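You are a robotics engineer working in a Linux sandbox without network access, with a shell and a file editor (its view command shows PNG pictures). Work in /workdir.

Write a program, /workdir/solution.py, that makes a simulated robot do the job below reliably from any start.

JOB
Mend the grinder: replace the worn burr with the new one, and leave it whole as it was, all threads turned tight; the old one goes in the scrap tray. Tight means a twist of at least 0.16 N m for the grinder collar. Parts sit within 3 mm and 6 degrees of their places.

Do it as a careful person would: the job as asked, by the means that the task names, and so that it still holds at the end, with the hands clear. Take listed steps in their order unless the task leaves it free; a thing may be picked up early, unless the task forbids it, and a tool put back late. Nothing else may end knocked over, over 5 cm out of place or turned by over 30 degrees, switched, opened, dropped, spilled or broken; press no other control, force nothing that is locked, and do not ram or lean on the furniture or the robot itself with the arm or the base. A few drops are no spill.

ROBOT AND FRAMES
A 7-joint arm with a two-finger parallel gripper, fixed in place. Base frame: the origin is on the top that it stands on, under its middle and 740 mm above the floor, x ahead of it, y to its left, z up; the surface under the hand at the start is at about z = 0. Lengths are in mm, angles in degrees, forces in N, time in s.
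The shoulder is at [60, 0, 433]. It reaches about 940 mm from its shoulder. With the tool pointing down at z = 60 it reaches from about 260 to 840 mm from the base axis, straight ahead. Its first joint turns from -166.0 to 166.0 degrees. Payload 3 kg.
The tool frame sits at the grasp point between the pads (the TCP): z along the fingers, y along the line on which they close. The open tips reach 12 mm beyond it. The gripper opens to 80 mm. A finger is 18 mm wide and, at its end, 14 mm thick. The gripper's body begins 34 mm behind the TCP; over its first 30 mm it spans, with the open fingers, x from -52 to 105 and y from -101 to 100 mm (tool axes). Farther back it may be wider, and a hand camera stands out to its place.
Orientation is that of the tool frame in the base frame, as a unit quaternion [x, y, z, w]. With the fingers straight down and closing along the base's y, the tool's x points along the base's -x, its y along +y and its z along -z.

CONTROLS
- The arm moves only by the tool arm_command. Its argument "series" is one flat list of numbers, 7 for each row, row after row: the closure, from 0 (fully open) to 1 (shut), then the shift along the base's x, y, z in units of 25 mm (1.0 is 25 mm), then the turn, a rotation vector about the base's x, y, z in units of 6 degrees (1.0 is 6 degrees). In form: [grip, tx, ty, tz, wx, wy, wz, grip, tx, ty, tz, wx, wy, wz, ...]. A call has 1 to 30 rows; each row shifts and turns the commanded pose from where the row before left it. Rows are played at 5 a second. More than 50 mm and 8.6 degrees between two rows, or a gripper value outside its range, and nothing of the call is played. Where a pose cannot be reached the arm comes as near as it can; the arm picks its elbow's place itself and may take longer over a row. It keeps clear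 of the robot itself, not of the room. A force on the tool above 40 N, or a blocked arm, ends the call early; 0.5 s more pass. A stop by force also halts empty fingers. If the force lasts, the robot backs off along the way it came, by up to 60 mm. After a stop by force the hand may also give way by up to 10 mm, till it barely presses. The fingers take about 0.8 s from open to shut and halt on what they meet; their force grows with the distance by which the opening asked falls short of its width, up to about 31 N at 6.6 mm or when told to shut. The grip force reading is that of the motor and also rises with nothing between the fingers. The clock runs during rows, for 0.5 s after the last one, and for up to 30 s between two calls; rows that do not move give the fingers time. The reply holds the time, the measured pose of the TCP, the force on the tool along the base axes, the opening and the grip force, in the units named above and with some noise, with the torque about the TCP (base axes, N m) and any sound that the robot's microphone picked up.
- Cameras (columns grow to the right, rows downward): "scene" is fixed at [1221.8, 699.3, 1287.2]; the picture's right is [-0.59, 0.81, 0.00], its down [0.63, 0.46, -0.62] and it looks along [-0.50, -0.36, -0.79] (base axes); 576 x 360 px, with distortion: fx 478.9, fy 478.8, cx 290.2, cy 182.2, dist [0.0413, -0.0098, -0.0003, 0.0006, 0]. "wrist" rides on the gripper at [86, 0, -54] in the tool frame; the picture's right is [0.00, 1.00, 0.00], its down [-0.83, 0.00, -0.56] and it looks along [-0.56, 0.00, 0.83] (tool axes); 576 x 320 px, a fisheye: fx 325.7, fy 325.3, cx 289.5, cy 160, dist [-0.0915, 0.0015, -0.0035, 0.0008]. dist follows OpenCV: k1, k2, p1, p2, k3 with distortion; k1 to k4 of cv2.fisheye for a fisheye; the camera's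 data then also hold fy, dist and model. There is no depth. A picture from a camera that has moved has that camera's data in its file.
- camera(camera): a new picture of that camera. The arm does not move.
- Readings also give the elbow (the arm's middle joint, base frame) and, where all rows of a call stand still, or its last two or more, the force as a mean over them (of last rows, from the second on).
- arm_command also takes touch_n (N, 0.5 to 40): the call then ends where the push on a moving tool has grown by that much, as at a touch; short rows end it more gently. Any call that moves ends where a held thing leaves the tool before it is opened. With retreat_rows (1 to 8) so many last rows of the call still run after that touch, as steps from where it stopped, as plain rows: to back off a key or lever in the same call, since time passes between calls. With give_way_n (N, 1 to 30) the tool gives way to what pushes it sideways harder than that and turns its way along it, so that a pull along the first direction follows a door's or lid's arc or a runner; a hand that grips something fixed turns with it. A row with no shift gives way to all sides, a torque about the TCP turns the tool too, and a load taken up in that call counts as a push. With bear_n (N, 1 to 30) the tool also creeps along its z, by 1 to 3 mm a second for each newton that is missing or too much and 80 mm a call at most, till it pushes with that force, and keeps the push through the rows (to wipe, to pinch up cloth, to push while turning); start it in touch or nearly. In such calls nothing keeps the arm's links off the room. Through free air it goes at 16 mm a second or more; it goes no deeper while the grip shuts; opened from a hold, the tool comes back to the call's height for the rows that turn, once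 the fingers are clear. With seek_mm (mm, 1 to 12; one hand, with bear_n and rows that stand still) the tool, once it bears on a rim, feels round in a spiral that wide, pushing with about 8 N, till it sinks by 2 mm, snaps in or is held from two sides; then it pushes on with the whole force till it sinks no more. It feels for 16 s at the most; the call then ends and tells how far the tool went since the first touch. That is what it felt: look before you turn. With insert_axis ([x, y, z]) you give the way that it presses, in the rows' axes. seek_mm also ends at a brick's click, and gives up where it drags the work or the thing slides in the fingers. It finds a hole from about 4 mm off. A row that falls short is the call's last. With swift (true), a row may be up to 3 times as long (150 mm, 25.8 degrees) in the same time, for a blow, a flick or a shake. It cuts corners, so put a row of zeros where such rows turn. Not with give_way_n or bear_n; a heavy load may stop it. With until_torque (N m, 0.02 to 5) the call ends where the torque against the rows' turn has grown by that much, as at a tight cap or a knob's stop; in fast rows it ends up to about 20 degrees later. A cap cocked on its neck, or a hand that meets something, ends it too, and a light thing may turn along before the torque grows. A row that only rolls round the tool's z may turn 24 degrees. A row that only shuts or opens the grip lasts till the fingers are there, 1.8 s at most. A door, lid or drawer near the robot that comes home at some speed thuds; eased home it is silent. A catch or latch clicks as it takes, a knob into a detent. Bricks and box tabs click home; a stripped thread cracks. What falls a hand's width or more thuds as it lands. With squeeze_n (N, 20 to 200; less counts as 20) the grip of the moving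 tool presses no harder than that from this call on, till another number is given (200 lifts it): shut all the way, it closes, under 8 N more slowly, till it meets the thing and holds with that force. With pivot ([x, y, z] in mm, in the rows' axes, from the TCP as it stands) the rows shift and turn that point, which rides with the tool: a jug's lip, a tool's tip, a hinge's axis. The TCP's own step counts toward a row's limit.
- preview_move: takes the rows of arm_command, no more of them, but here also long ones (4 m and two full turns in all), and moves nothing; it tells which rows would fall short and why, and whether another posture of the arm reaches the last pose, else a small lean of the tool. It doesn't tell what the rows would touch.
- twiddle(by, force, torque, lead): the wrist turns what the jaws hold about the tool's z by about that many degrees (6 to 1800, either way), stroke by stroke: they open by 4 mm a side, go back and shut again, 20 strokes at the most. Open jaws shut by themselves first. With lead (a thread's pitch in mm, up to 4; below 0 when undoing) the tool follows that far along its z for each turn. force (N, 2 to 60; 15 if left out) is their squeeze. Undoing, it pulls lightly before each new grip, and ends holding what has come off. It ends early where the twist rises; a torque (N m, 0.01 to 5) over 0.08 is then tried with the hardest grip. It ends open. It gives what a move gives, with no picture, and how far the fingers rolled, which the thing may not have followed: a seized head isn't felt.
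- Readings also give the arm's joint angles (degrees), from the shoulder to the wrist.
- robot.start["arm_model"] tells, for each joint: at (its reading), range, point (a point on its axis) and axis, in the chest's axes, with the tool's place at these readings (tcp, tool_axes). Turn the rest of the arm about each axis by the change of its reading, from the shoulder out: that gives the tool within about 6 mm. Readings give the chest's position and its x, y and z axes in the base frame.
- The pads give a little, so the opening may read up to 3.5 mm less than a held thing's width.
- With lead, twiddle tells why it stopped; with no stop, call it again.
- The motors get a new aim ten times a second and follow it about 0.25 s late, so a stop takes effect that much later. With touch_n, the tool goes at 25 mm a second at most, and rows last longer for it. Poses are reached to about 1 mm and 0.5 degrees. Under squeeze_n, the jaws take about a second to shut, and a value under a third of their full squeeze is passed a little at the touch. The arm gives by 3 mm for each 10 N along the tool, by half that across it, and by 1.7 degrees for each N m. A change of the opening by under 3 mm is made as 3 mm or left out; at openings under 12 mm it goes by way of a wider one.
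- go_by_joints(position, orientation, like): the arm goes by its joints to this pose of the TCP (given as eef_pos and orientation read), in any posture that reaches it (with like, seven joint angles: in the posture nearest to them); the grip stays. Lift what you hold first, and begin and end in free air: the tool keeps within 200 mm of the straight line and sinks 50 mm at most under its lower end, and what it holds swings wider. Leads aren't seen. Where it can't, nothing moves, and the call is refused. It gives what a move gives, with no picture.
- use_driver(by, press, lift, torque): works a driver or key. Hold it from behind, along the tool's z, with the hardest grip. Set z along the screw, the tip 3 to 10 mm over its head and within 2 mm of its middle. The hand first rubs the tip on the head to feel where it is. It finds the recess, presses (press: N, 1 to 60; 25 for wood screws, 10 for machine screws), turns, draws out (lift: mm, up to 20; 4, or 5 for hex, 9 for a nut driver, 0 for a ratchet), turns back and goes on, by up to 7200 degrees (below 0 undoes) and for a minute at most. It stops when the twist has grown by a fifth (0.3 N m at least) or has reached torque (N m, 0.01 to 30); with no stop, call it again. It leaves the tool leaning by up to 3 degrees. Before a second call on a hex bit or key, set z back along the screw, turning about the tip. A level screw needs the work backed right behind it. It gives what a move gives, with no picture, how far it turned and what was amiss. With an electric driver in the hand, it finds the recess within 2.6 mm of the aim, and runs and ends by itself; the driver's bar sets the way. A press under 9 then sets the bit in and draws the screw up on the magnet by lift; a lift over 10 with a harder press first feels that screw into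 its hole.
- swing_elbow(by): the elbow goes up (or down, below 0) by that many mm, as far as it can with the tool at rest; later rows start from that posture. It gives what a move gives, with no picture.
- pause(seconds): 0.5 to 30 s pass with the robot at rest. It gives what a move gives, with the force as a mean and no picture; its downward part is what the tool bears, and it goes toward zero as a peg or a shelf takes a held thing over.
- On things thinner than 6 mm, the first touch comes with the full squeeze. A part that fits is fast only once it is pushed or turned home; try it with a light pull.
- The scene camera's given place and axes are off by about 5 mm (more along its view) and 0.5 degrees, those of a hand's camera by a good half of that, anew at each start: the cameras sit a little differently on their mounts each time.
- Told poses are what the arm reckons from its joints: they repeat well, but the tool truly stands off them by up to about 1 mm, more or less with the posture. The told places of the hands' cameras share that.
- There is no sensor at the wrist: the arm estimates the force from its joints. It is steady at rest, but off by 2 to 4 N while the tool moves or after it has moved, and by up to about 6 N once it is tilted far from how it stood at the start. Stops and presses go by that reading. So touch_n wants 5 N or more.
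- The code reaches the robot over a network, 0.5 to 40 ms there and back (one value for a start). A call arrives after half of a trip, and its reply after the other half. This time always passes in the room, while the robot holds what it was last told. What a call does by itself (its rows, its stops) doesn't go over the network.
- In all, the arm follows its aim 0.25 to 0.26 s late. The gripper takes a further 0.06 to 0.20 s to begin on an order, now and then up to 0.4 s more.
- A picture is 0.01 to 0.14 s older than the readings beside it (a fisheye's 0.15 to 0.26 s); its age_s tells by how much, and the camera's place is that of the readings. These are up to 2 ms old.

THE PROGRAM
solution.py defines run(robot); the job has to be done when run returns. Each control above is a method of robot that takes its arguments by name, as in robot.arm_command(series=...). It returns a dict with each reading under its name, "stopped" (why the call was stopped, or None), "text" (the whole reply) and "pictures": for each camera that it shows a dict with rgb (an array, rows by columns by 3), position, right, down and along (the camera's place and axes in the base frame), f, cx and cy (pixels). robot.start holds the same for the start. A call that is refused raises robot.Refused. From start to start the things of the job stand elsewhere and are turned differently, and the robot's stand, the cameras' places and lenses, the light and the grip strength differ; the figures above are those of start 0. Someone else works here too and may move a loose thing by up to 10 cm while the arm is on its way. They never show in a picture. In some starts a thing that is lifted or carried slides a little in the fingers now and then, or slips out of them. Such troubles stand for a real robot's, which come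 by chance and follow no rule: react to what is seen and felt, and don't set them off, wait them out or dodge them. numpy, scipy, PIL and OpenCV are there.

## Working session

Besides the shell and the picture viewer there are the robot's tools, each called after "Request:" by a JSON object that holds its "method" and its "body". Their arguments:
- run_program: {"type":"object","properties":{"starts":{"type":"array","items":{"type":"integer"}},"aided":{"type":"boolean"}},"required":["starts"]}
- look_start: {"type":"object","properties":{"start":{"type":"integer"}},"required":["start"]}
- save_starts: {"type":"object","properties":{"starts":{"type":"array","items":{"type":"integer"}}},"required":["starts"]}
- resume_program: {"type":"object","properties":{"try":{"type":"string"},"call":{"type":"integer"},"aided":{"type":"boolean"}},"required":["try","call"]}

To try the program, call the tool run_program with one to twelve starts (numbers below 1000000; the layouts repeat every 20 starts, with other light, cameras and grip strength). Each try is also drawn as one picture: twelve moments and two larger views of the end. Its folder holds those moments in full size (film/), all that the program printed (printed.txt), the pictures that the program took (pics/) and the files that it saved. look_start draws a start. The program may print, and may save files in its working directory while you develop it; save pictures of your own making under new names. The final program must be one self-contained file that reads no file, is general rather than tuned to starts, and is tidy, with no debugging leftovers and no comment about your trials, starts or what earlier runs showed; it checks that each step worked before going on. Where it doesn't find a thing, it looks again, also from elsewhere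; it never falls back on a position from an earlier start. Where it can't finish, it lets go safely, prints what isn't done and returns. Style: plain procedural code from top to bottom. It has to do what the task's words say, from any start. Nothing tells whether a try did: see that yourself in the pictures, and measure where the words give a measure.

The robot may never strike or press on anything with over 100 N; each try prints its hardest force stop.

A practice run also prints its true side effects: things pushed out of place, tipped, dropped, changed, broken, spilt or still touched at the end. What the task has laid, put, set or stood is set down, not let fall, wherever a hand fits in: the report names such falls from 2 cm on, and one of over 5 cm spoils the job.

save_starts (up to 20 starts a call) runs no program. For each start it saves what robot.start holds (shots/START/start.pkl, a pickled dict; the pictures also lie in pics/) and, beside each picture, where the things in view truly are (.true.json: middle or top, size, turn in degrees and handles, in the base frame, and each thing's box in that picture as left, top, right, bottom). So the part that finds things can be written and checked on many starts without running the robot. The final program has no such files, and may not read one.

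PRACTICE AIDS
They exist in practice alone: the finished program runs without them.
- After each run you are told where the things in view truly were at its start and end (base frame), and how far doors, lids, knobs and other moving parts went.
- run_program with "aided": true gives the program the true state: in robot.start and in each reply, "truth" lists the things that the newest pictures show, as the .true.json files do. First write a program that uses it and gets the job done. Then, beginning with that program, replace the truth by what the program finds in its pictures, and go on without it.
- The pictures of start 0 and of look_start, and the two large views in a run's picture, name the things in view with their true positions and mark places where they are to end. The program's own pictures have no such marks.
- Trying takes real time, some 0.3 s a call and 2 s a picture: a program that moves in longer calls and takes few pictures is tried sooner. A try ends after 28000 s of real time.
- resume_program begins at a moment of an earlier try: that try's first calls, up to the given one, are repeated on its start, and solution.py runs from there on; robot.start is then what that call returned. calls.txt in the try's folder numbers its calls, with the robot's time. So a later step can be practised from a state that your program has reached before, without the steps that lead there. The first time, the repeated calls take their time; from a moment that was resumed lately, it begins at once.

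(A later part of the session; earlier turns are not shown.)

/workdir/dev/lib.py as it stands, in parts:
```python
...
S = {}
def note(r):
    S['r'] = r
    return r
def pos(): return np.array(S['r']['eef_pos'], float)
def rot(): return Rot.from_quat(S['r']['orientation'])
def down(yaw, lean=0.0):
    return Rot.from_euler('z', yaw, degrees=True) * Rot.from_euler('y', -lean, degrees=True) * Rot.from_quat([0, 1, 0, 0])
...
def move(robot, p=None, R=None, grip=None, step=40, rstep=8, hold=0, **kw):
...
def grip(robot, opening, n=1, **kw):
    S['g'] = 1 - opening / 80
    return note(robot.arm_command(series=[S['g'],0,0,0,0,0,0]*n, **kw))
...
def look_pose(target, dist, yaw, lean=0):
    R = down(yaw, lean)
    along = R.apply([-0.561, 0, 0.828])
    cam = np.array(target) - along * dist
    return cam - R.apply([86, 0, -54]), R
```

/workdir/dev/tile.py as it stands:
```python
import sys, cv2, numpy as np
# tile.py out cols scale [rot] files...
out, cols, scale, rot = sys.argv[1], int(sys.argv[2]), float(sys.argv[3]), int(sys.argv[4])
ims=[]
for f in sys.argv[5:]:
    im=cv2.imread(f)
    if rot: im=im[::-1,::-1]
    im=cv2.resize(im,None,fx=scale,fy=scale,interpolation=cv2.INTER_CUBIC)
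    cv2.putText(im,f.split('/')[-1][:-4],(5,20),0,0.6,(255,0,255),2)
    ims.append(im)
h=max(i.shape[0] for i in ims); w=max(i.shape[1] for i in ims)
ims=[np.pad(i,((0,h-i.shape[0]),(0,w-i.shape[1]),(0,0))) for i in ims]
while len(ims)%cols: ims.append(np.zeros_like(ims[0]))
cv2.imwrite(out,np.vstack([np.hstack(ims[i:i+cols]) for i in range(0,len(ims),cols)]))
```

View /workdir/pics/t.png

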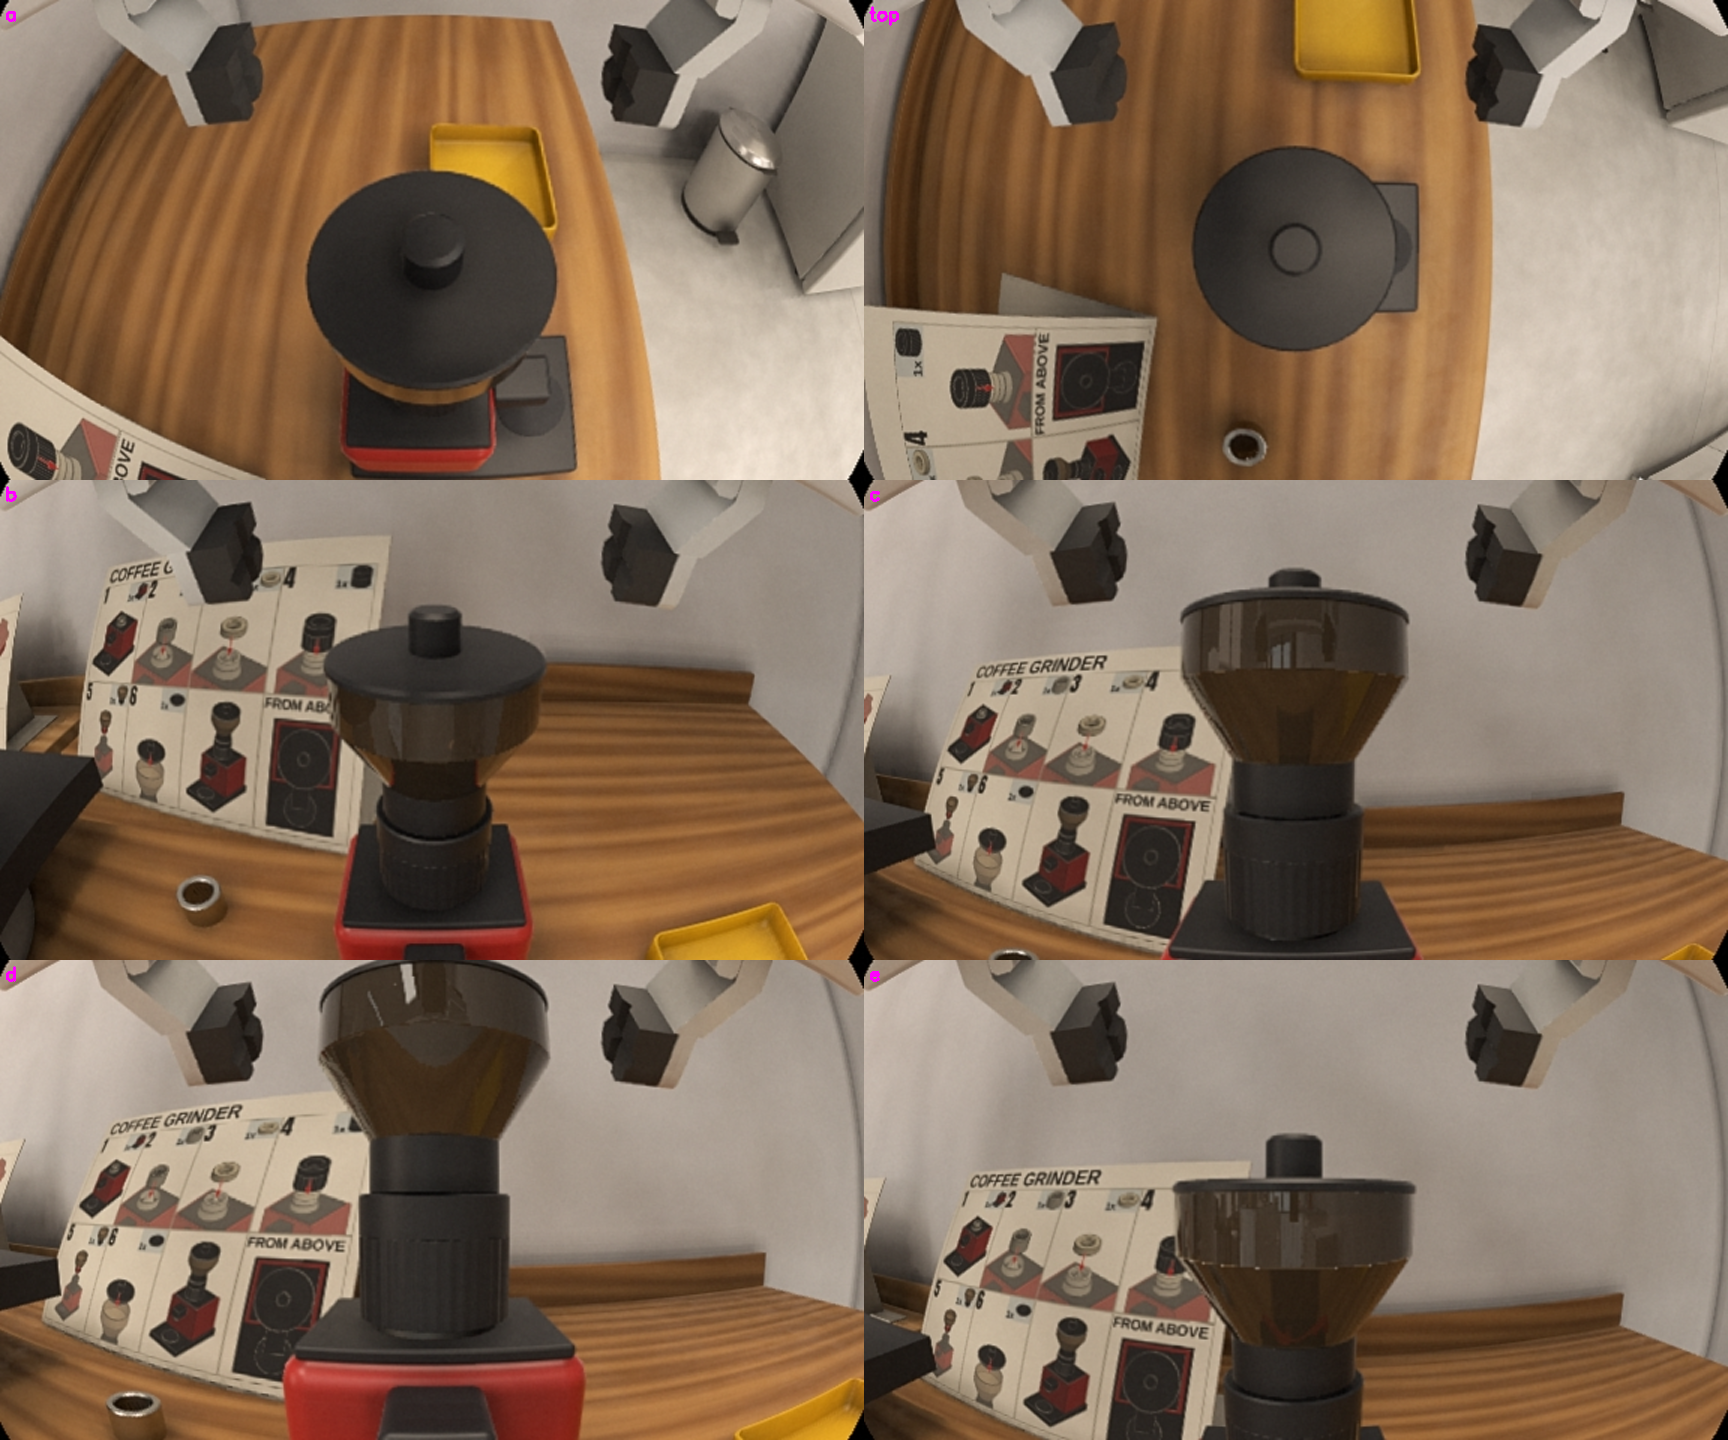

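View /workdir/runs/004_start18/film.png

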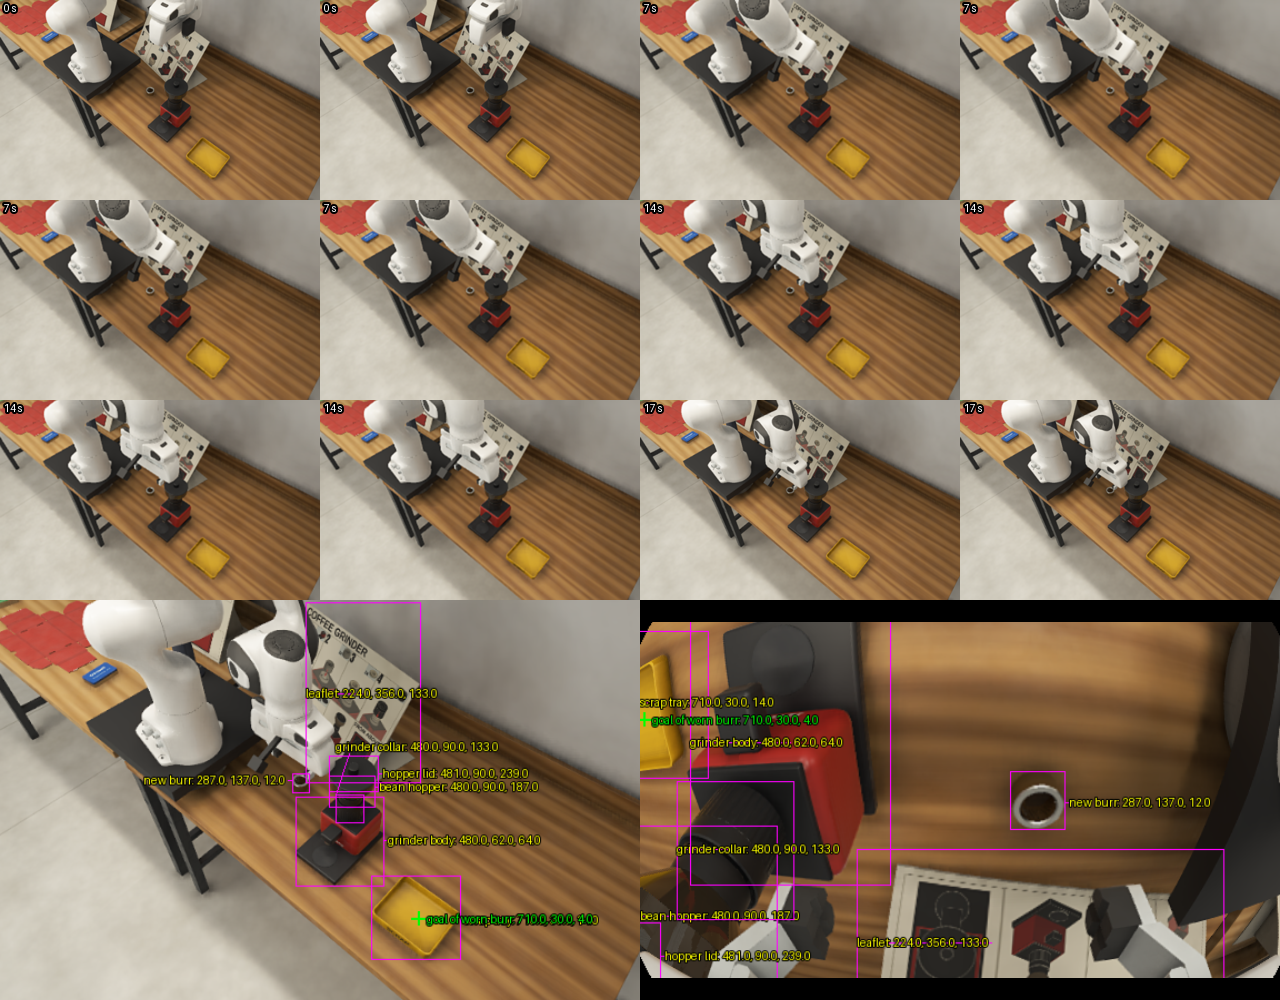

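```bash
cd /workdir && cat >> dev/lib.py <<'E'
def truth():
    for t in S['r'].get('truth', []):
        if 'centre' in t: print('      *', t['name'], t['centre'], t['size'], t['yaw'], t['tilt'], t['foot_top_z'])
def look(robot, name, target, dist, yaw=0, lean=0):
    p, R = look_pose(target, dist, yaw, lean)
    move(robot, p, R, hold=1); pic = snap(robot, name)
    return pic
def snap(robot, name, cam='wrist'):
    r = robot.camera(camera=cam)
    pic = r['pictures'][cam]
    pickle.dump((pic, {k:v for k,v in r.items() if k!='pictures'}), open(name + '.pkl', 'wb'))
    cv2.imwrite(name + '.png', pic['rgb'][:, :, ::-1])
    print('snap', name)
    for t in r.get('truth', []):
        if 'centre' in t and t['name'] not in ('leaflet','scrap tray','grinder body'): print('      *', t['name'], t['centre'], t['size'], t['yaw'], t['tilt'], t['foot_top_z'])
    return pic
def brief(tag=''):
    r = S['r']
    R = rot().as_matrix()
    print(tag, 't', r['time'], 'p', r['eef_pos'], 'yaw %.1f' % np.degrees(np.arctan2(-R[1,0], -R[0,0])), 'tilt %.2f' % np.degrees(np.arccos(min(1,-R[2,2]))), 'F', r['contact_force'], 'T', r['ft_torque'], 'op', r['opening'], 'ff', r['finger_force'])
    extra=[l for l in r['text'].split('\n') if l.split(':')[0] not in ('time','eef_pos','orientation','contact_force','ft_torque','opening','finger_force','joint angles','elbow','chest position','chest axes',"joints allow a turn about the tool's z of")]
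    if extra: print('     ', extra)
E
cat > dev/e3.py <<'E'
def run(robot):
    note(robot.start); S['g'] = 0
    G = np.array([480., 90, 0]); Z = np.array([0,0,1.])
    D = down(0)
    move(robot, G + 300*Z, D, grip=0.4); brief('over')
    move(robot, G + 249*Z, D, step=15); brief('at knob')
    grip(robot, 0); brief('grip'); snap(robot, 'a')
    move(robot, G + 262*Z, D, step=3, hold=3); brief('lift')
    move(robot, G + 300*Z, D, hold=3); brief('lift'); snap(robot, 'b')
    P = np.array([720., 200, 0])
    move(robot, P + 300*Z, D); move(robot, P + 40*Z, D); brief('low')
    move(robot, P + 15*Z, D, touch_n=5, step=3); brief('touch')
    grip(robot, 50); brief('open')
    move(robot, P + 100*Z, D); snap(robot, 'c')
    move(robot, P + 320*Z, D)
    look(robot, 'd', G + 225*Z, 170)
    # hopper by its wall
    W = G + [0, 45, 0]
    move(robot, W + 270*Z, D, grip=1-24/80); brief('over wall')
    move(robot, W + 224*Z, D, step=5, touch_n=6); brief('at wall')
    grip(robot, 0); brief('grip'); snap(robot, 'e')
    move(robot, W + 229*Z, D, step=2, hold=3); brief('lift')
    move(robot, W + 234*Z, D, step=2, hold=3); brief('lift')
    move(robot, W + 244*Z, D, step=2, hold=3); brief('lift')
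    move(robot, W + 284*Z, D, step=10, hold=3); brief('lift'); snap(robot, 'f'); snap(robot, 'g', 'scene')
E
cat dev/lib.py dev/e3.py > solution.py
```

```text
(no output)
```

Request:
{"method": "run_program", "body": {"starts": [8], "aided": true}}

```text
start 8: the program ran to its end; ended at 32 s after 26 calls; force stops 0; side effects: mill hopper is still touched; picture: runs/005_start8/film.png
truly, at the start (base frame, mm): new burr middle [347.0, 76.0, 12.0], turned -59.0 degrees; bean hopper middle [480.0, 90.0, 187.0], turned 0.0 degrees; hopper lid middle [480.0, 90.0, 239.0], turned 0.0 degrees; grinder collar middle [480.0, 90.0, 133.0], turned 0.0 degrees; scrap tray top [710.0, 30.0, 4.0], turned 0.0 degrees; grinder body middle [480.0, 62.0, 64.0], turned 0.0 degrees
truly, at the end (base frame, mm): new burr middle [347.0, 76.0, 12.0], turned -59.0 degrees; pressure ring middle [480.0, 90.0, 132.0], turned 0.0 degrees; bean hopper middle [480.0, 92.0, 246.0], turned 0.0 degrees; hopper lid middle [719.0, 200.0, 15.0], turned 0.0 degrees; grinder collar middle [480.0, 90.0, 133.0], turned 0.0 degrees; worn burr middle [480.0, 90.0, 117.0], turned 0.0 degrees; scrap tray top [710.0, 30.0, 4.0], turned 0.0 degrees; grinder body middle [480.0, 62.0, 64.0], turned 0.0 degrees; scrap tray middle [710.0, 30.0, 14.0], turned 0.0 degrees
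2.0, 92.0, 88.0] 0.0 0 [143.0, 231.0]
      * hopper lid [719.0, 200.0, 15.0] [94.0, 94.0, 29.0] 0.0 0 [0.0, 29.0]
      * grinder collar [480.0, 90.0, 133.0] [58.0, 58.0, 47.0] 0.0 0 [109.0, 156.0]
over wall t 20.8 p [480.3, 135.3, 269.5] yaw -0.0 tilt 0.34 F [1.4, -2.5, -0.1] T [0.24, 0.02, 0.02] op 23.9 ff 0.1
at wall t 23.4 p [480.2, 135.5, 224.3] yaw -0.0 tilt 0.36 F [0.2, -1.0, -0.3] T [0.28, -0.05, 0.05] op 23.9 ff 0.1
grip t 24.5 p [480.2, 135.0, 224.6] yaw -0.1 tilt 0.26 F [0.3, -3.2, 1.1] T [-0.04, -0.07, 0.08] op 3.2 ff 35.6
      ['mean force: [0.15, -2.23, 0.46]']
snap e
      * new burr [347.0, 76.0, 12.0] [42.0, 42.0, 24.0] -59.0 0 [0.0, 24.0]
      * bean hopper [480.0, 91.0, 187.0] [92.0, 92.0, 88.0] 0.0 0 [143.0, 231.0]
      * hopper lid [719.0, 200.0, 15.0] [94.0, 94.0, 29.0] 0.0 0 [0.0, 29.0]
      * grinder collar [480.0, 90.0, 133.0] [58.0, 58.0, 47.0] 0.0 0 [109.0, 156.0]
lift t 26.3 p [479.9, 134.7, 228.5] yaw 0.0 tilt 0.36 F [0.8, -5.5, -2.4] T [0.05, -0.17, -0.01] op 3.2 ff 35.9
      ['mean force: [1.03, -5.65, -2.23]']
lift t 28.0 p [480.5, 134.7, 234.1] yaw 0.1 tilt 0.23 F [2.8, -6.1, -2.4] T [0.18, -0.14, -0.03] op 3.2 ff 36.3
      ['mean force: [2.88, -5.9, -2.74]']
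lift t 30.1 p [479.3, 136.2, 244.5] yaw 0.0 tilt 0.65 F [1.2, -1.0, -1.0] T [0.23, -0.04, 0.0] op 3.1 ff 36.5
      ['mean force: [1.33, -1.16, -0.89]']
lift t 32.1 p [480.3, 135.1, 284.2] yaw -0.0 tilt 0.46 F [2.7, -1.9, -1.1] T [0.21, 0.16, -0.13] op 3.1 ff 36.2
      ['mean force: [2.51, -1.89, -1.14]']
snap f
      * new burr [347.0, 76.0, 12.0] [42.0, 42.0, 24.0] -59.0 0 [0.0, 24.0]
      * pressure ring [480.0, 90.0, 132.0] [46.0, 46.0, 16.0] 0.0 0 [124.0, 140.0]
      * bean hopper [480.0, 92.0, 246.0] [92.0, 92.0, 88.0] 0.0 1 [201.0, 291.0]
      * hopper lid [719.0, 200.0, 15.0] [94.0, 94.0, 29.0] 0.0 0 [0.0, 29.0]
      * grinder collar [480.0, 90.0, 133.0] [58.0, 58.0, 47.0] 0.0 0 [109.0, 156.0]
      * worn burr [480.0, 90.0, 117.0] [42.0, 42.0, 24.0] 0.0 0 [105.0, 129.0]
snap g
      * new burr [347.0, 76.0, 12.0] [42.0, 42.0, 24.0] -59.0 0 [0.0, 24.0]
      * pressure ring [480.0, 90.0, 132.0] [46.0, 46.0, 16.0] 0.0 0 [124.0, 140.0]
      * bean hopper [480.0, 92.0, 246.0] [92.0, 92.0, 88.0] 0.0 1 [201.0, 291.0]
      * hopper lid [719.0, 200.0, 15.0] [94.0, 94.0, 29.0] 0.0 0 [0.0, 29.0]
      * grinder collar [480.0, 90.0, 133.0] [58.0, 58.0, 47.0] 0.0 0 [109.0, 156.0]
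      * worn burr [480.0, 90.0, 117.0] [42.0, 42.0, 24.0] 0.0 0 [105.0, 129.0]
```

```bash
cd /workdir && d=runs/005_start8; grep -v '\*' $d/printed.txt | head -22; python3 dev/tile.py pics/t.png 3 1 1 $d/a.png $d/c.png $d/d.png $d/e.png $d/f.png $d/g.png
```

```text
over t 1.9 p [480.0, 90.5, 299.7] yaw -0.1 tilt 0.11 F [0.6, -4.7, 0.7] T [0.68, -0.17, -0.15] op 48.0 ff 0.1
at knob t 3.2 p [480.1, 90.1, 249.2] yaw -0.1 tilt 0.00 F [1.2, -1.2, -0.1] T [0.15, 0.14, 0.01] op 48.0 ff 0.1
grip t 4.3 p [480.0, 90.0, 249.1] yaw -0.1 tilt 0.00 F [1.4, -1.2, -0.3] T [0.16, 0.14, 0.0] op 20.9 ff 35.9
      ['mean force: [1.38, -1.22, -0.19]']
snap a
lift t 6.5 p [479.6, 89.9, 262.0] yaw -0.1 tilt 0.00 F [1.2, -2.2, -2.1] T [0.35, 0.11, -0.09] op 20.9 ff 35.7
      ['mean force: [1.01, -2.07, -2.08]']
lift t 7.9 p [480.4, 90.5, 300.0] yaw 0.3 tilt 0.00 F [0.0, -1.5, 0.9] T [0.37, -0.01, -0.07] op 20.9 ff 35.9
      ['mean force: [0.14, -1.78, 0.94]']
snap b
low t 11.8 p [720.5, 200.8, 39.9] yaw -0.1 tilt 0.34 F [0.6, -2.3, 0.0] T [0.25, 0.01, -0.11] op 20.9 ff 35.5
touch t 13.9 p [720.3, 200.8, 25.2] yaw -0.0 tilt 0.11 F [1.5, -3.0, -0.1] T [0.44, 0.01, 0.02] op 20.9 ff 36.6
      ["stopped in row 8: the force on the tool changed by as much as was asked; the commanded pose now lies on the row's line, as far along as the tool got"]
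open t 15.0 p [719.3, 200.0, 25.0] yaw 0.5 tilt 0.11 F [1.4, -3.6, 0.5] T [0.5, 0.08, 0.04] op 49.8 ff 0.1
      ['mean force: [1.4, -3.3, 0.62]']
snap c
snap d
over wall t 20.8 p [480.3, 135.3, 269.5] yaw -0.0 tilt 0.34 F [1.4, -2.5, -0.1] T [0.24, 0.02, 0.02] op 23.9 ff 0.1
at wall t 23.4 p [480.2, 135.5, 224.3] yaw -0.0 tilt 0.36 F [0.2, -1.0, -0.3] T [0.28, -0.05, 0.05] op 23.9 ff 0.1
grip t 24.5 p [480.2, 135.0, 224.6] yaw -0.1 tilt 0.26 F [0.3, -3.2, 1.1] T [-0.04, -0.07, 0.08] op 3.2 ff 35.6
      ['mean force: [0.15, -2.23, 0.46]']
snap e
```

View /workdir/pics/t.png

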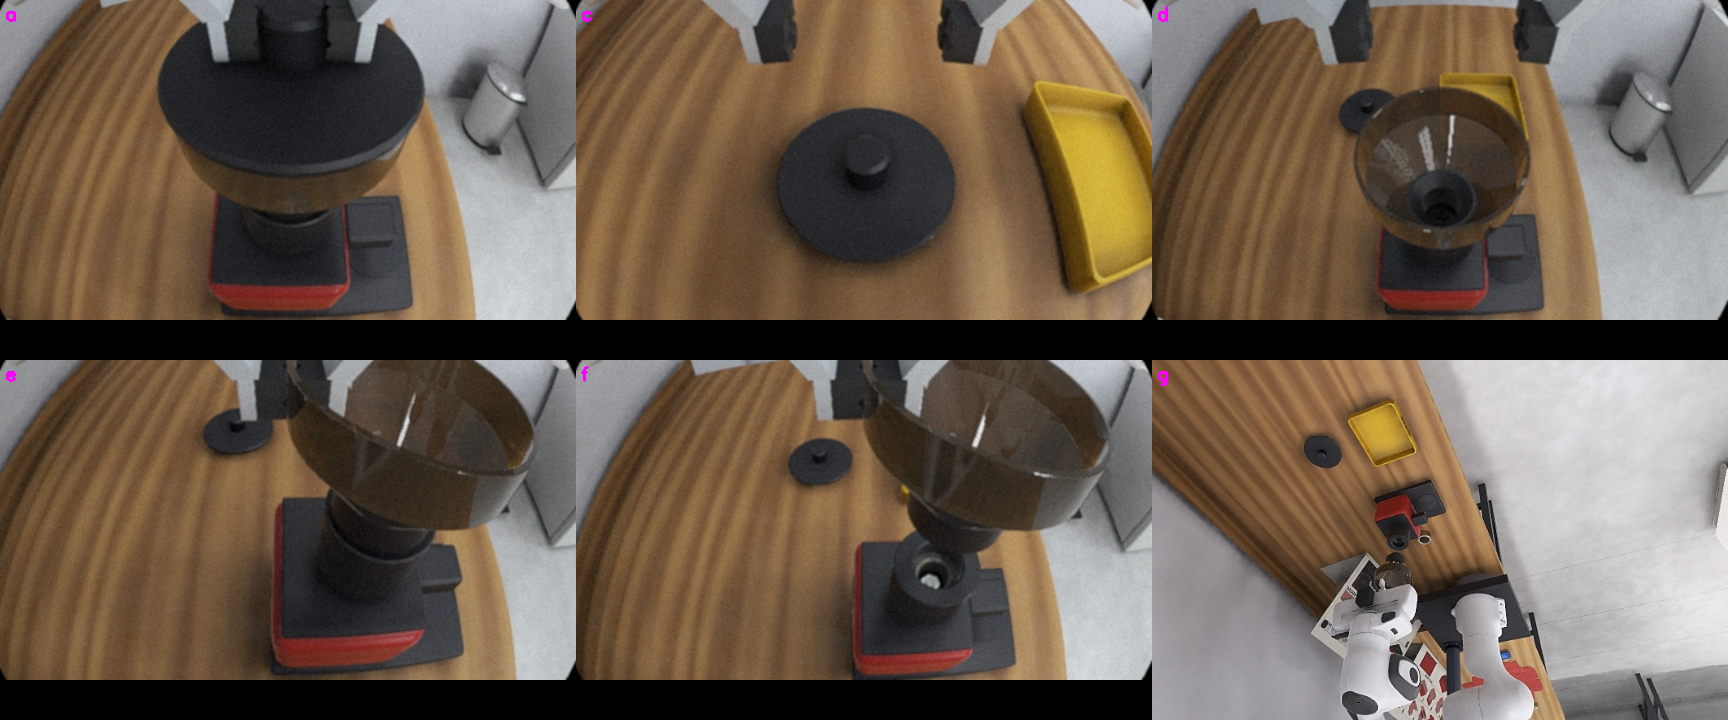

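```bash
cd /workdir && cat > dev/e4.py <<'E'
def run(robot):
    note(robot.start); S['g'] = 1
    G = np.array([480., 90, 0]); Z = np.array([0,0,1.])
    D = down(0)
    P = np.array([620., 330, 0])
    move(robot, P + 284*Z, D, step=25); move(robot, P + 95*Z, D, step=25); brief('low')
    move(robot, P + 70*Z, D, touch_n=5, step=2); brief('touch'); snap(robot,'a')
    grip(robot, 20); brief('open')
    move(robot, P + 130*Z, D, step=10); snap(robot, 'b')
    move(robot, P + 250*Z, D, grip=0)
    look(robot, 'c', G + 156*Z, 150)
    move(robot, G + 190*Z, D); move(robot, G + 140*Z, D, step=5, touch_n=6); brief('at collar')
    grip(robot, 0); brief('grip'); snap(robot, 'd')
    for i in range(6):
        move(robot, None, down(10*(i+1)), rstep=5, hold=2); brief('turn')
    grip(robot, 70); brief('open'); snap(robot, 'e')
    move(robot, G + 140*Z, down(0))
    for i in range(4):
        note(robot.twiddle(by=-180, force=30, lead=-2)); brief('tw'); snap(robot, f'f{i}')
        if S['r']['opening'] < 60: break
E
cat dev/lib.py dev/e4.py > solution.py
```

```text
(no output)
```

Request:
{"method": "resume_program", "body": {"try": "runs/005_start8", "call": 26, "aided": true}}

```text
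start 8: the program ran to its end; ended at 149 s after 31 calls; force stops 0; side effects: none; picture: runs/006_start8/film.png
truly, at the start (base frame, mm): new burr middle [347.0, 76.0, 12.0], turned -59.0 degrees; bean hopper middle [480.0, 90.0, 187.0], turned 0.0 degrees; hopper lid middle [480.0, 90.0, 239.0], turned 0.0 degrees; grinder collar middle [480.0, 90.0, 133.0], turned 0.0 degrees; scrap tray top [710.0, 30.0, 4.0], turned 0.0 degrees; grinder body middle [480.0, 62.0, 64.0], turned 0.0 degrees
truly, at the end (base frame, mm): new burr middle [347.0, 76.0, 12.0], turned -59.0 degrees; bean hopper middle [619.0, 286.0, 44.0], turned 0.0 degrees; hopper lid middle [719.0, 200.0, 15.0], turned 0.0 degrees; grinder collar middle [480.0, 90.0, 137.0], turned 62.0 degrees; scrap tray top [710.0, 30.0, 4.0], turned 0.0 degrees; grinder body middle [480.0, 62.0, 64.0], turned 0.0 degrees; scrap tray middle [710.0, 30.0, 14.0], turned 0.0 degrees; leaflet middle [130.0, 363.0, 133.0], turned 4.0 degrees

      * grinder collar [480.0, 90.0, 133.0] [58.0, 58.0, 47.0] 60.0 0 [109.0, 156.0]
tw t 72.7 p [481.2, 89.2, 140.7] yaw -179.8 tilt 0.26 F [-0.3, -3.0, -0.4] T [0.26, -0.13, -0.17] op 72.2 ff 0.1
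      ['mean force: [-0.29, -3.15, -0.53]', 'fingers rolled: -180.0', 'strokes: 2']
snap f0
      * new burr [347.0, 76.0, 12.0] [42.0, 42.0, 24.0] -59.0 0 [0.0, 24.0]
      * pressure ring [480.0, 90.0, 132.0] [46.0, 46.0, 16.0] 0.0 0 [124.0, 140.0]
      * bean hopper [619.0, 286.0, 44.0] [92.0, 92.0, 88.0] 0.0 0 [0.0, 88.0]
      * hopper lid [719.0, 200.0, 15.0] [94.0, 94.0, 29.0] 0.0 0 [0.0, 29.0]
      * grinder collar [480.0, 90.0, 134.0] [58.0, 58.0, 47.0] -119.0 0 [110.0, 157.0]
tw t 91.5 p [480.3, 89.5, 140.9] yaw -119.4 tilt 0.41 F [0.5, -3.1, 0.7] T [0.45, 0.04, -0.07] op 72.7 ff 0.1
      ['mean force: [0.61, -3.36, 0.62]', 'fingers rolled: -180.0', 'strokes: 2']
snap f1
      * new burr [347.0, 76.0, 12.0] [42.0, 42.0, 24.0] -59.0 0 [0.0, 24.0]
      * pressure ring [480.0, 90.0, 132.0] [46.0, 46.0, 16.0] 0.0 0 [124.0, 140.0]
      * bean hopper [619.0, 286.0, 44.0] [92.0, 92.0, 88.0] 0.0 0 [0.0, 88.0]
      * hopper lid [719.0, 200.0, 15.0] [94.0, 94.0, 29.0] 0.0 0 [0.0, 29.0]
      * grinder collar [480.0, 90.0, 135.0] [58.0, 58.0, 47.0] 61.0 0 [111.0, 158.0]
tw t 120.2 p [480.4, 89.5, 141.3] yaw -119.3 tilt 0.57 F [-0.4, -1.6, 0.0] T [0.19, -0.18, -0.02] op 72.7 ff 0.0
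      ['mean force: [-0.43, -1.82, -0.11]', 'fingers rolled: -180.0', 'strokes: 3']
snap f2
      * new burr [347.0, 76.0, 12.0] [42.0, 42.0, 24.0] -59.0 0 [0.0, 24.0]
      * pressure ring [480.0, 90.0, 132.0] [46.0, 46.0, 16.0] 0.0 0 [124.0, 140.0]
      * bean hopper [619.0, 286.0, 44.0] [92.0, 92.0, 88.0] 0.0 0 [0.0, 88.0]
      * hopper lid [719.0, 200.0, 15.0] [94.0, 94.0, 29.0] 0.0 0 [0.0, 29.0]
      * grinder collar [480.0, 90.0, 136.0] [58.0, 58.0, 47.0] -119.0 0 [112.0, 159.0]
tw t 149.0 p [480.4, 89.5, 141.4] yaw -118.9 tilt 0.80 F [0.1, -2.9, -0.8] T [0.3, -0.02, -0.12] op 72.7 ff 0.1
      ['mean force: [-0.11, -2.78, -0.76]', 'fingers rolled: -180.0', 'strokes: 3']
snap f3
      * new burr [347.0, 76.0, 12.0] [42.0, 42.0, 24.0] -59.0 0 [0.0, 24.0]
      * pressure ring [480.0, 90.0, 132.0] [46.0, 46.0, 16.0] 0.0 0 [124.0, 140.0]
      * bean hopper [619.0, 286.0, 44.0] [92.0, 92.0, 88.0] 0.0 0 [0.0, 88.0]
      * hopper lid [719.0, 200.0, 15.0] [94.0, 94.0, 29.0] 0.0 0 [0.0, 29.0]
      * grinder collar [480.0, 90.0, 137.0] [58.0, 58.0, 47.0] 62.0 0 [113.0, 160.0]
```

```bash
cd /workdir && d=runs/006_start8; grep -v '\*' $d/printed.txt | head -32; python3 dev/tile.py pics/t.png 3 1 1 $d/a.png $d/b.png $d/c.png $d/d.png $d/e.png $d/f3.png; tail -3 $d/calls.txt
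```

```text
low t 36.8 p [619.2, 330.1, 95.1] yaw -0.0 tilt 0.23 F [2.3, -2.3, -0.4] T [0.47, 0.19, 0.01] op 3.1 ff 36.7
touch t 39.1 p [620.0, 330.0, 82.1] yaw -0.0 tilt 0.34 F [0.8, -0.1, 0.7] T [0.15, -0.07, 0.02] op 3.2 ff 35.7
      ["stopped in row 9: the force on the tool changed by as much as was asked; the commanded pose now lies on the row's line, as far along as the tool got"]
snap a
open t 40.1 p [620.0, 330.0, 82.0] yaw -0.0 tilt 0.34 F [1.1, -0.2, 0.4] T [0.12, -0.06, 0.03] op 20.2 ff 0.1
      ['mean force: [0.91, -0.25, 0.63]']
snap b
snap c
at collar t 48.6 p [480.4, 90.4, 138.8] yaw 0.0 tilt 0.41 F [1.7, -3.2, 2.0] T [0.39, 0.14, 0.04] op 79.9 ff 0.1
grip t 50.2 p [480.7, 89.8, 139.1] yaw -0.1 tilt 0.41 F [1.2, -2.7, 2.6] T [0.3, 0.12, 0.01] op 57.5 ff 36.2
      ['mean force: [1.22, -3.29, 2.52]']
snap d
turn t 51.8 p [480.7, 89.8, 139.1] yaw 9.8 tilt 0.16 F [-1.3, -3.3, 0.0] T [0.35, -0.36, -0.17] op 57.5 ff 36.5
      ['mean force: [-1.16, -3.43, 0.11]']
turn t 53.4 p [480.7, 89.8, 139.2] yaw 20.0 tilt 0.16 F [0.2, -2.9, 2.2] T [0.31, -0.1, 0.03] op 57.5 ff 36.2
      ['mean force: [0.19, -2.87, 2.15]']
turn t 54.7 p [480.6, 89.8, 139.2] yaw 30.4 tilt 0.11 F [1.5, -0.7, -0.4] T [0.21, 0.19, -0.05] op 57.5 ff 36.5
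      ['mean force: [1.26, -1.2, -0.29]']
turn t 56.0 p [480.6, 89.8, 139.3] yaw 39.6 tilt 0.00 F [-0.2, -1.1, -1.0] T [0.18, 0.03, -0.03] op 57.5 ff 36.3
      ['mean force: [-0.43, -0.92, -1.03]']
turn t 57.5 p [480.6, 89.9, 139.3] yaw 50.1 tilt 0.00 F [-1.8, -1.7, -0.7] T [0.18, -0.33, 0.05] op 57.5 ff 35.7
      ['mean force: [-1.6, -1.78, -0.59]']
turn t 58.9 p [480.6, 89.9, 139.4] yaw 60.0 tilt 0.00 F [-0.5, -2.5, 1.3] T [0.23, -0.52, -0.06] op 57.5 ff 36.3
      ['mean force: [-1.27, -2.26, 1.19]']
open t 59.8 p [480.7, 89.7, 139.4] yaw 60.4 tilt 0.49 F [0.1, -3.2, 1.2] T [0.37, 0.0, -0.17] op 69.6 ff 0.0
      ['mean force: [-0.25, -2.87, 0.76]']
snap e
tw t 72.7 p [481.2, 89.2, 140.7] yaw -179.8 tilt 0.26 F [-0.3, -3.0, -0.4] T [0.26, -0.13, -0.17] op 72.2 ff 0.1
      ['mean force: [-0.29, -3.15, -0.53]', 'fingers rolled: -180.0', 'strokes: 2']
snap f0
tw t 91.5 p [480.3, 89.5, 140.9] yaw -119.4 tilt 0.41 F [0.5, -3.1, 0.7] T [0.45, 0.04, -0.07] op 72.7 ff 0.1
      ['mean force: [0.61, -3.36, 0.62]', 'fingers rolled: -180.0', 'strokes: 2']
55 120.3 s camera
56 149.0 s twiddle
57 149.1 s camera
```

View /workdir/pics/t.png

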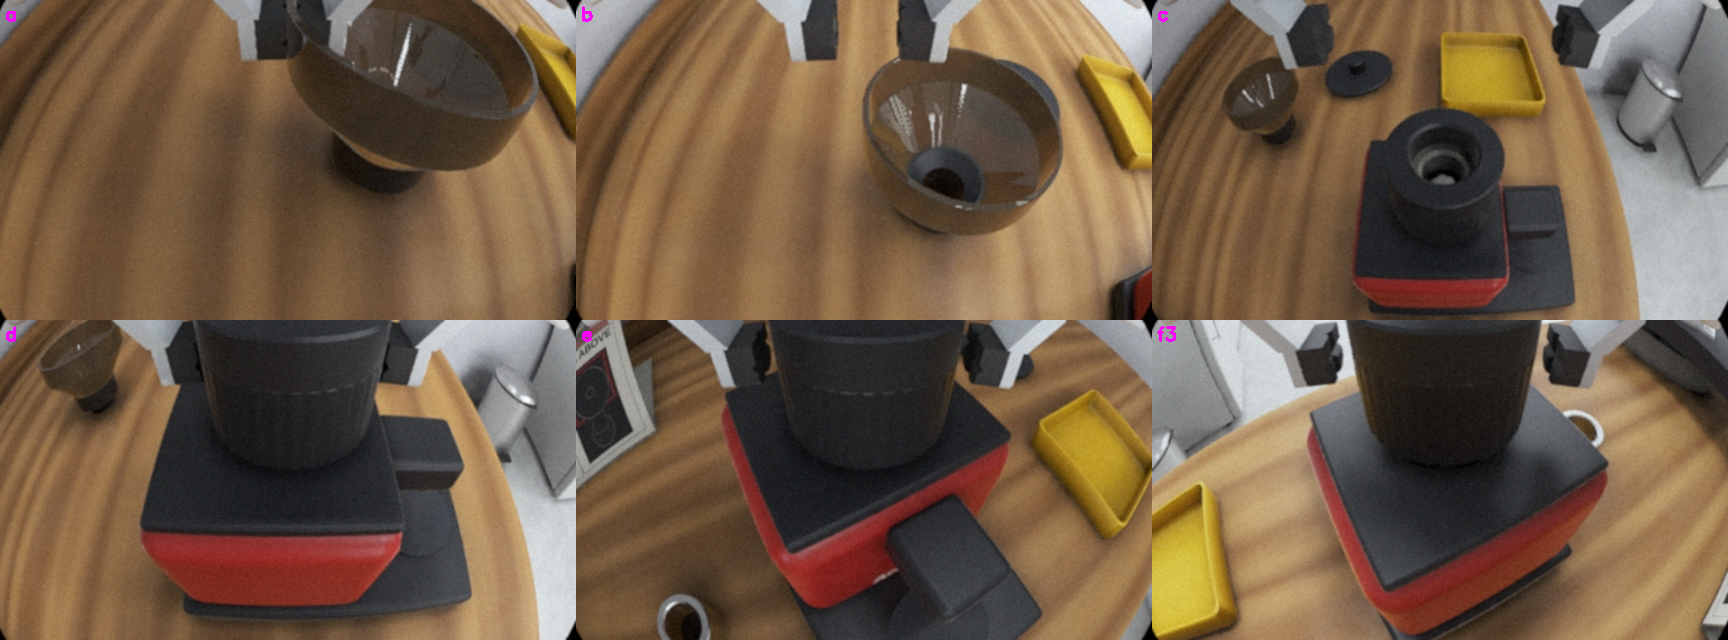

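```bash
cd /workdir && cat > dev/e5.py <<'E'
def run(robot):
    note(robot.start); S['g'] = 0.1
    G = np.array([480., 90, 0]); Z = np.array([0,0,1.])
    D = down(0)
    for i in range(8):
        note(robot.twiddle(by=-90, force=30, lead=-2)); brief('tw'); snap(robot, f'f{i}')
        if S['r']['opening'] < 60: break
    else:
        return
    S['g'] = 1
    move(robot, pos() + 50*Z, None, step=5); brief('lift'); snap(robot, 'a')
    move(robot, G + 230*Z, down(-60)); move(robot, G + 230*Z, D)
    P = np.array([610., 170, 0])
    move(robot, P + 230*Z, D, step=25); move(robot, P + 45*Z, D, step=25); brief('low')
    move(robot, P + 20*Z, D, touch_n=5, step=2); brief('touch'); snap(robot,'b')
    grip(robot, 80); brief('open')
    move(robot, P + 130*Z, D, step=10); snap(robot, 'c')
    move(robot, P + 220*Z, D, grip=0)
    look(robot, 'd', G + 135*Z, 140)
E
cat dev/lib.py dev/e5.py > solution.py
```

```text
(no output)
```

Request:
{"method": "resume_program", "body": {"try": "runs/006_start8", "call": 57, "aided": true}}

```text
start 8: the program ran to its end; ended at 291 s after 16 calls; force stops 0; side effects: none; picture: runs/007_start8/film.png
truly, at the start (base frame, mm): new burr middle [347.0, 76.0, 12.0], turned -59.0 degrees; bean hopper middle [480.0, 90.0, 187.0], turned 0.0 degrees; hopper lid middle [480.0, 90.0, 239.0], turned 0.0 degrees; grinder collar middle [480.0, 90.0, 133.0], turned 0.0 degrees; scrap tray top [710.0, 30.0, 4.0], turned 0.0 degrees; grinder body middle [480.0, 62.0, 64.0], turned 0.0 degrees
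truly, at the end (base frame, mm): new burr middle [347.0, 76.0, 12.0], turned -59.0 degrees; bean hopper middle [619.0, 286.0, 44.0], turned 0.0 degrees; hopper lid middle [719.0, 200.0, 15.0], turned 0.0 degrees; grinder collar middle [480.0, 90.0, 139.0], turned 64.0 degrees; scrap tray top [710.0, 30.0, 4.0], turned 0.0 degrees; grinder body middle [480.0, 62.0, 64.0], turned 0.0 degrees; scrap tray middle [710.0, 30.0, 14.0], turned 0.0 degrees; leaflet middle [130.0, 363.0, 133.0], turned 4.0 degrees
0.0, 29.0]
      * grinder collar [480.0, 90.0, 139.0] [58.0, 58.0, 47.0] 62.0 0 [115.0, 162.0]
tw t 241.4 p [479.9, 89.4, 141.7] yaw -148.5 tilt 0.77 F [1.6, -1.2, -0.2] T [0.1, 0.17, -0.13] op 72.9 ff 0.2
      ['mean force: [1.67, -1.12, -0.33]', 'fingers rolled: -90.0', 'strokes: 2']
snap f4
      * new burr [347.0, 76.0, 12.0] [42.0, 42.0, 24.0] -59.0 0 [0.0, 24.0]
      * pressure ring [480.0, 90.0, 132.0] [46.0, 46.0, 16.0] 0.0 0 [124.0, 140.0]
      * bean hopper [619.0, 286.0, 44.0] [92.0, 92.0, 88.0] 0.0 0 [0.0, 88.0]
      * hopper lid [719.0, 200.0, 15.0] [94.0, 94.0, 29.0] 0.0 0 [0.0, 29.0]
      * grinder collar [480.0, 90.0, 139.0] [58.0, 58.0, 47.0] 153.0 0 [115.0, 162.0]
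tw t 255.2 p [480.3, 90.6, 143.2] yaw -118.7 tilt 0.80 F [0.0, -1.8, 1.0] T [0.28, -0.02, -0.19] op 71.7 ff 0.0
      ['mean force: [0.04, -2.15, 0.91]', 'fingers rolled: -90.0', 'strokes: 2']
snap f5
      * new burr [347.0, 76.0, 12.0] [42.0, 42.0, 24.0] -59.0 0 [0.0, 24.0]
      * pressure ring [480.0, 90.0, 132.0] [46.0, 46.0, 16.0] 0.0 0 [124.0, 140.0]
      * bean hopper [619.0, 286.0, 44.0] [92.0, 92.0, 88.0] 0.0 0 [0.0, 88.0]
      * hopper lid [719.0, 200.0, 15.0] [94.0, 94.0, 29.0] 0.0 0 [0.0, 29.0]
      * grinder collar [480.0, 90.0, 139.0] [58.0, 58.0, 47.0] -117.0 0 [115.0, 162.0]
tw t 276.5 p [479.4, 89.4, 143.5] yaw -148.6 tilt 1.13 F [-0.4, -3.2, 0.1] T [0.41, -0.09, -0.11] op 72.9 ff 0.1
      ['mean force: [-0.2, -3.02, 0.16]', 'fingers rolled: -90.0', 'strokes: 2']
snap f6
      * new burr [347.0, 76.0, 12.0] [42.0, 42.0, 24.0] -59.0 0 [0.0, 24.0]
      * pressure ring [480.0, 90.0, 132.0] [46.0, 46.0, 16.0] 0.0 0 [124.0, 140.0]
      * bean hopper [619.0, 286.0, 44.0] [92.0, 92.0, 88.0] 0.0 0 [0.0, 88.0]
      * hopper lid [719.0, 200.0, 15.0] [94.0, 94.0, 29.0] 0.0 0 [0.0, 29.0]
      * grinder collar [480.0, 90.0, 139.0] [58.0, 58.0, 47.0] -27.0 0 [115.0, 162.0]
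tw t 290.5 p [480.6, 90.6, 143.6] yaw -118.9 tilt 0.47 F [0.8, -4.6, 0.1] T [0.52, 0.01, -0.11] op 71.7 ff 0.0
      ['mean force: [0.35, -5.21, 0.46]', 'fingers rolled: -90.0', 'strokes: 2']
snap f7
      * new burr [347.0, 76.0, 12.0] [42.0, 42.0, 24.0] -59.0 0 [0.0, 24.0]
      * pressure ring [480.0, 90.0, 132.0] [46.0, 46.0, 16.0] 0.0 0 [124.0, 140.0]
      * bean hopper [619.0, 286.0, 44.0] [92.0, 92.0, 88.0] 0.0 0 [0.0, 88.0]
      * hopper lid [719.0, 200.0, 15.0] [94.0, 94.0, 29.0] 0.0 0 [0.0, 29.0]
      * grinder collar [480.0, 90.0, 139.0] [58.0, 58.0, 47.0] 64.0 0 [115.0, 162.0]
```

```bash
cd /workdir && grep -E 'collar|^tw' runs/007_start8/printed.txt | cut -c1-120 | head -10; tail -1 runs/007_start8/calls.txt; cat > dev/e5.py <<'E'
def run(robot):
    note(robot.start); S['g'] = 0.1
    G = np.array([480., 90, 0]); Z = np.array([0,0,1.])
    D = down(0)
    move(robot, G + 145*Z, down(-60), grip=0); move(robot, G + 145*Z, D); brief('at')
    grip(robot, 0); brief('grip')
    for i in range(4):
        move(robot, pos() + 3*Z, None, step=1.5, touch_n=10); brief('pull')
        if S['r']['stopped']: snap(robot,'x'); return
    move(robot, pos() + 50*Z, None, step=5); brief('lift'); snap(robot, 'a')
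    move(robot, G + 230*Z, D)
    P = np.array([610., 170, 0])
    move(robot, P + 230*Z, D, step=25); move(robot, P + 45*Z, D, step=25); brief('low')
    move(robot, P + 20*Z, D, touch_n=5, step=2); brief('touch'); snap(robot,'b')
    grip(robot, 80); brief('open')
    move(robot, P + 130*Z, D, step=10); snap(robot, 'c')
    move(robot, P + 220*Z, D, grip=0)
    look(robot, 'd', G + 135*Z, 140)
E
cat dev/lib.py dev/e5.py > solution.py
```

```text
tw t 170.3 p [480.5, 89.3, 141.9] yaw -148.7 tilt 0.81 F [1.0, -1.3, 0.8] T [0.18, 0.01, -0.14] op 73.1 ff 0.1
      * grinder collar [480.0, 90.0, 137.0] [58.0, 58.0, 47.0] 152.0 0 [114.0, 161.0]
tw t 184.5 p [480.4, 89.2, 142.0] yaw -119.1 tilt 0.65 F [-0.7, -3.1, -0.9] T [0.31, -0.12, -0.04] op 71.7 ff 0.1
      * grinder collar [480.0, 90.0, 138.0] [58.0, 58.0, 47.0] -118.0 0 [114.0, 161.0]
tw t 205.8 p [480.3, 89.2, 141.7] yaw -148.8 tilt 0.62 F [0.6, -1.9, 2.5] T [0.29, -0.04, -0.09] op 73.1 ff 0.1
      * grinder collar [480.0, 90.0, 138.0] [58.0, 58.0, 47.0] -28.0 0 [115.0, 162.0]
tw t 219.8 p [480.3, 89.5, 141.9] yaw -118.6 tilt 1.03 F [0.5, -2.6, 0.2] T [0.41, 0.07, 0.06] op 71.7 ff 0.0
      * grinder collar [480.0, 90.0, 139.0] [58.0, 58.0, 47.0] 62.0 0 [115.0, 162.0]
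tw t 241.4 p [479.9, 89.4, 141.7] yaw -148.5 tilt 0.77 F [1.6, -1.2, -0.2] T [0.1, 0.17, -0.13] op 72.9 ff 0.2
      * grinder collar [480.0, 90.0, 139.0] [58.0, 58.0, 47.0] 153.0 0 [115.0, 162.0]
73 290.6 s camera
```

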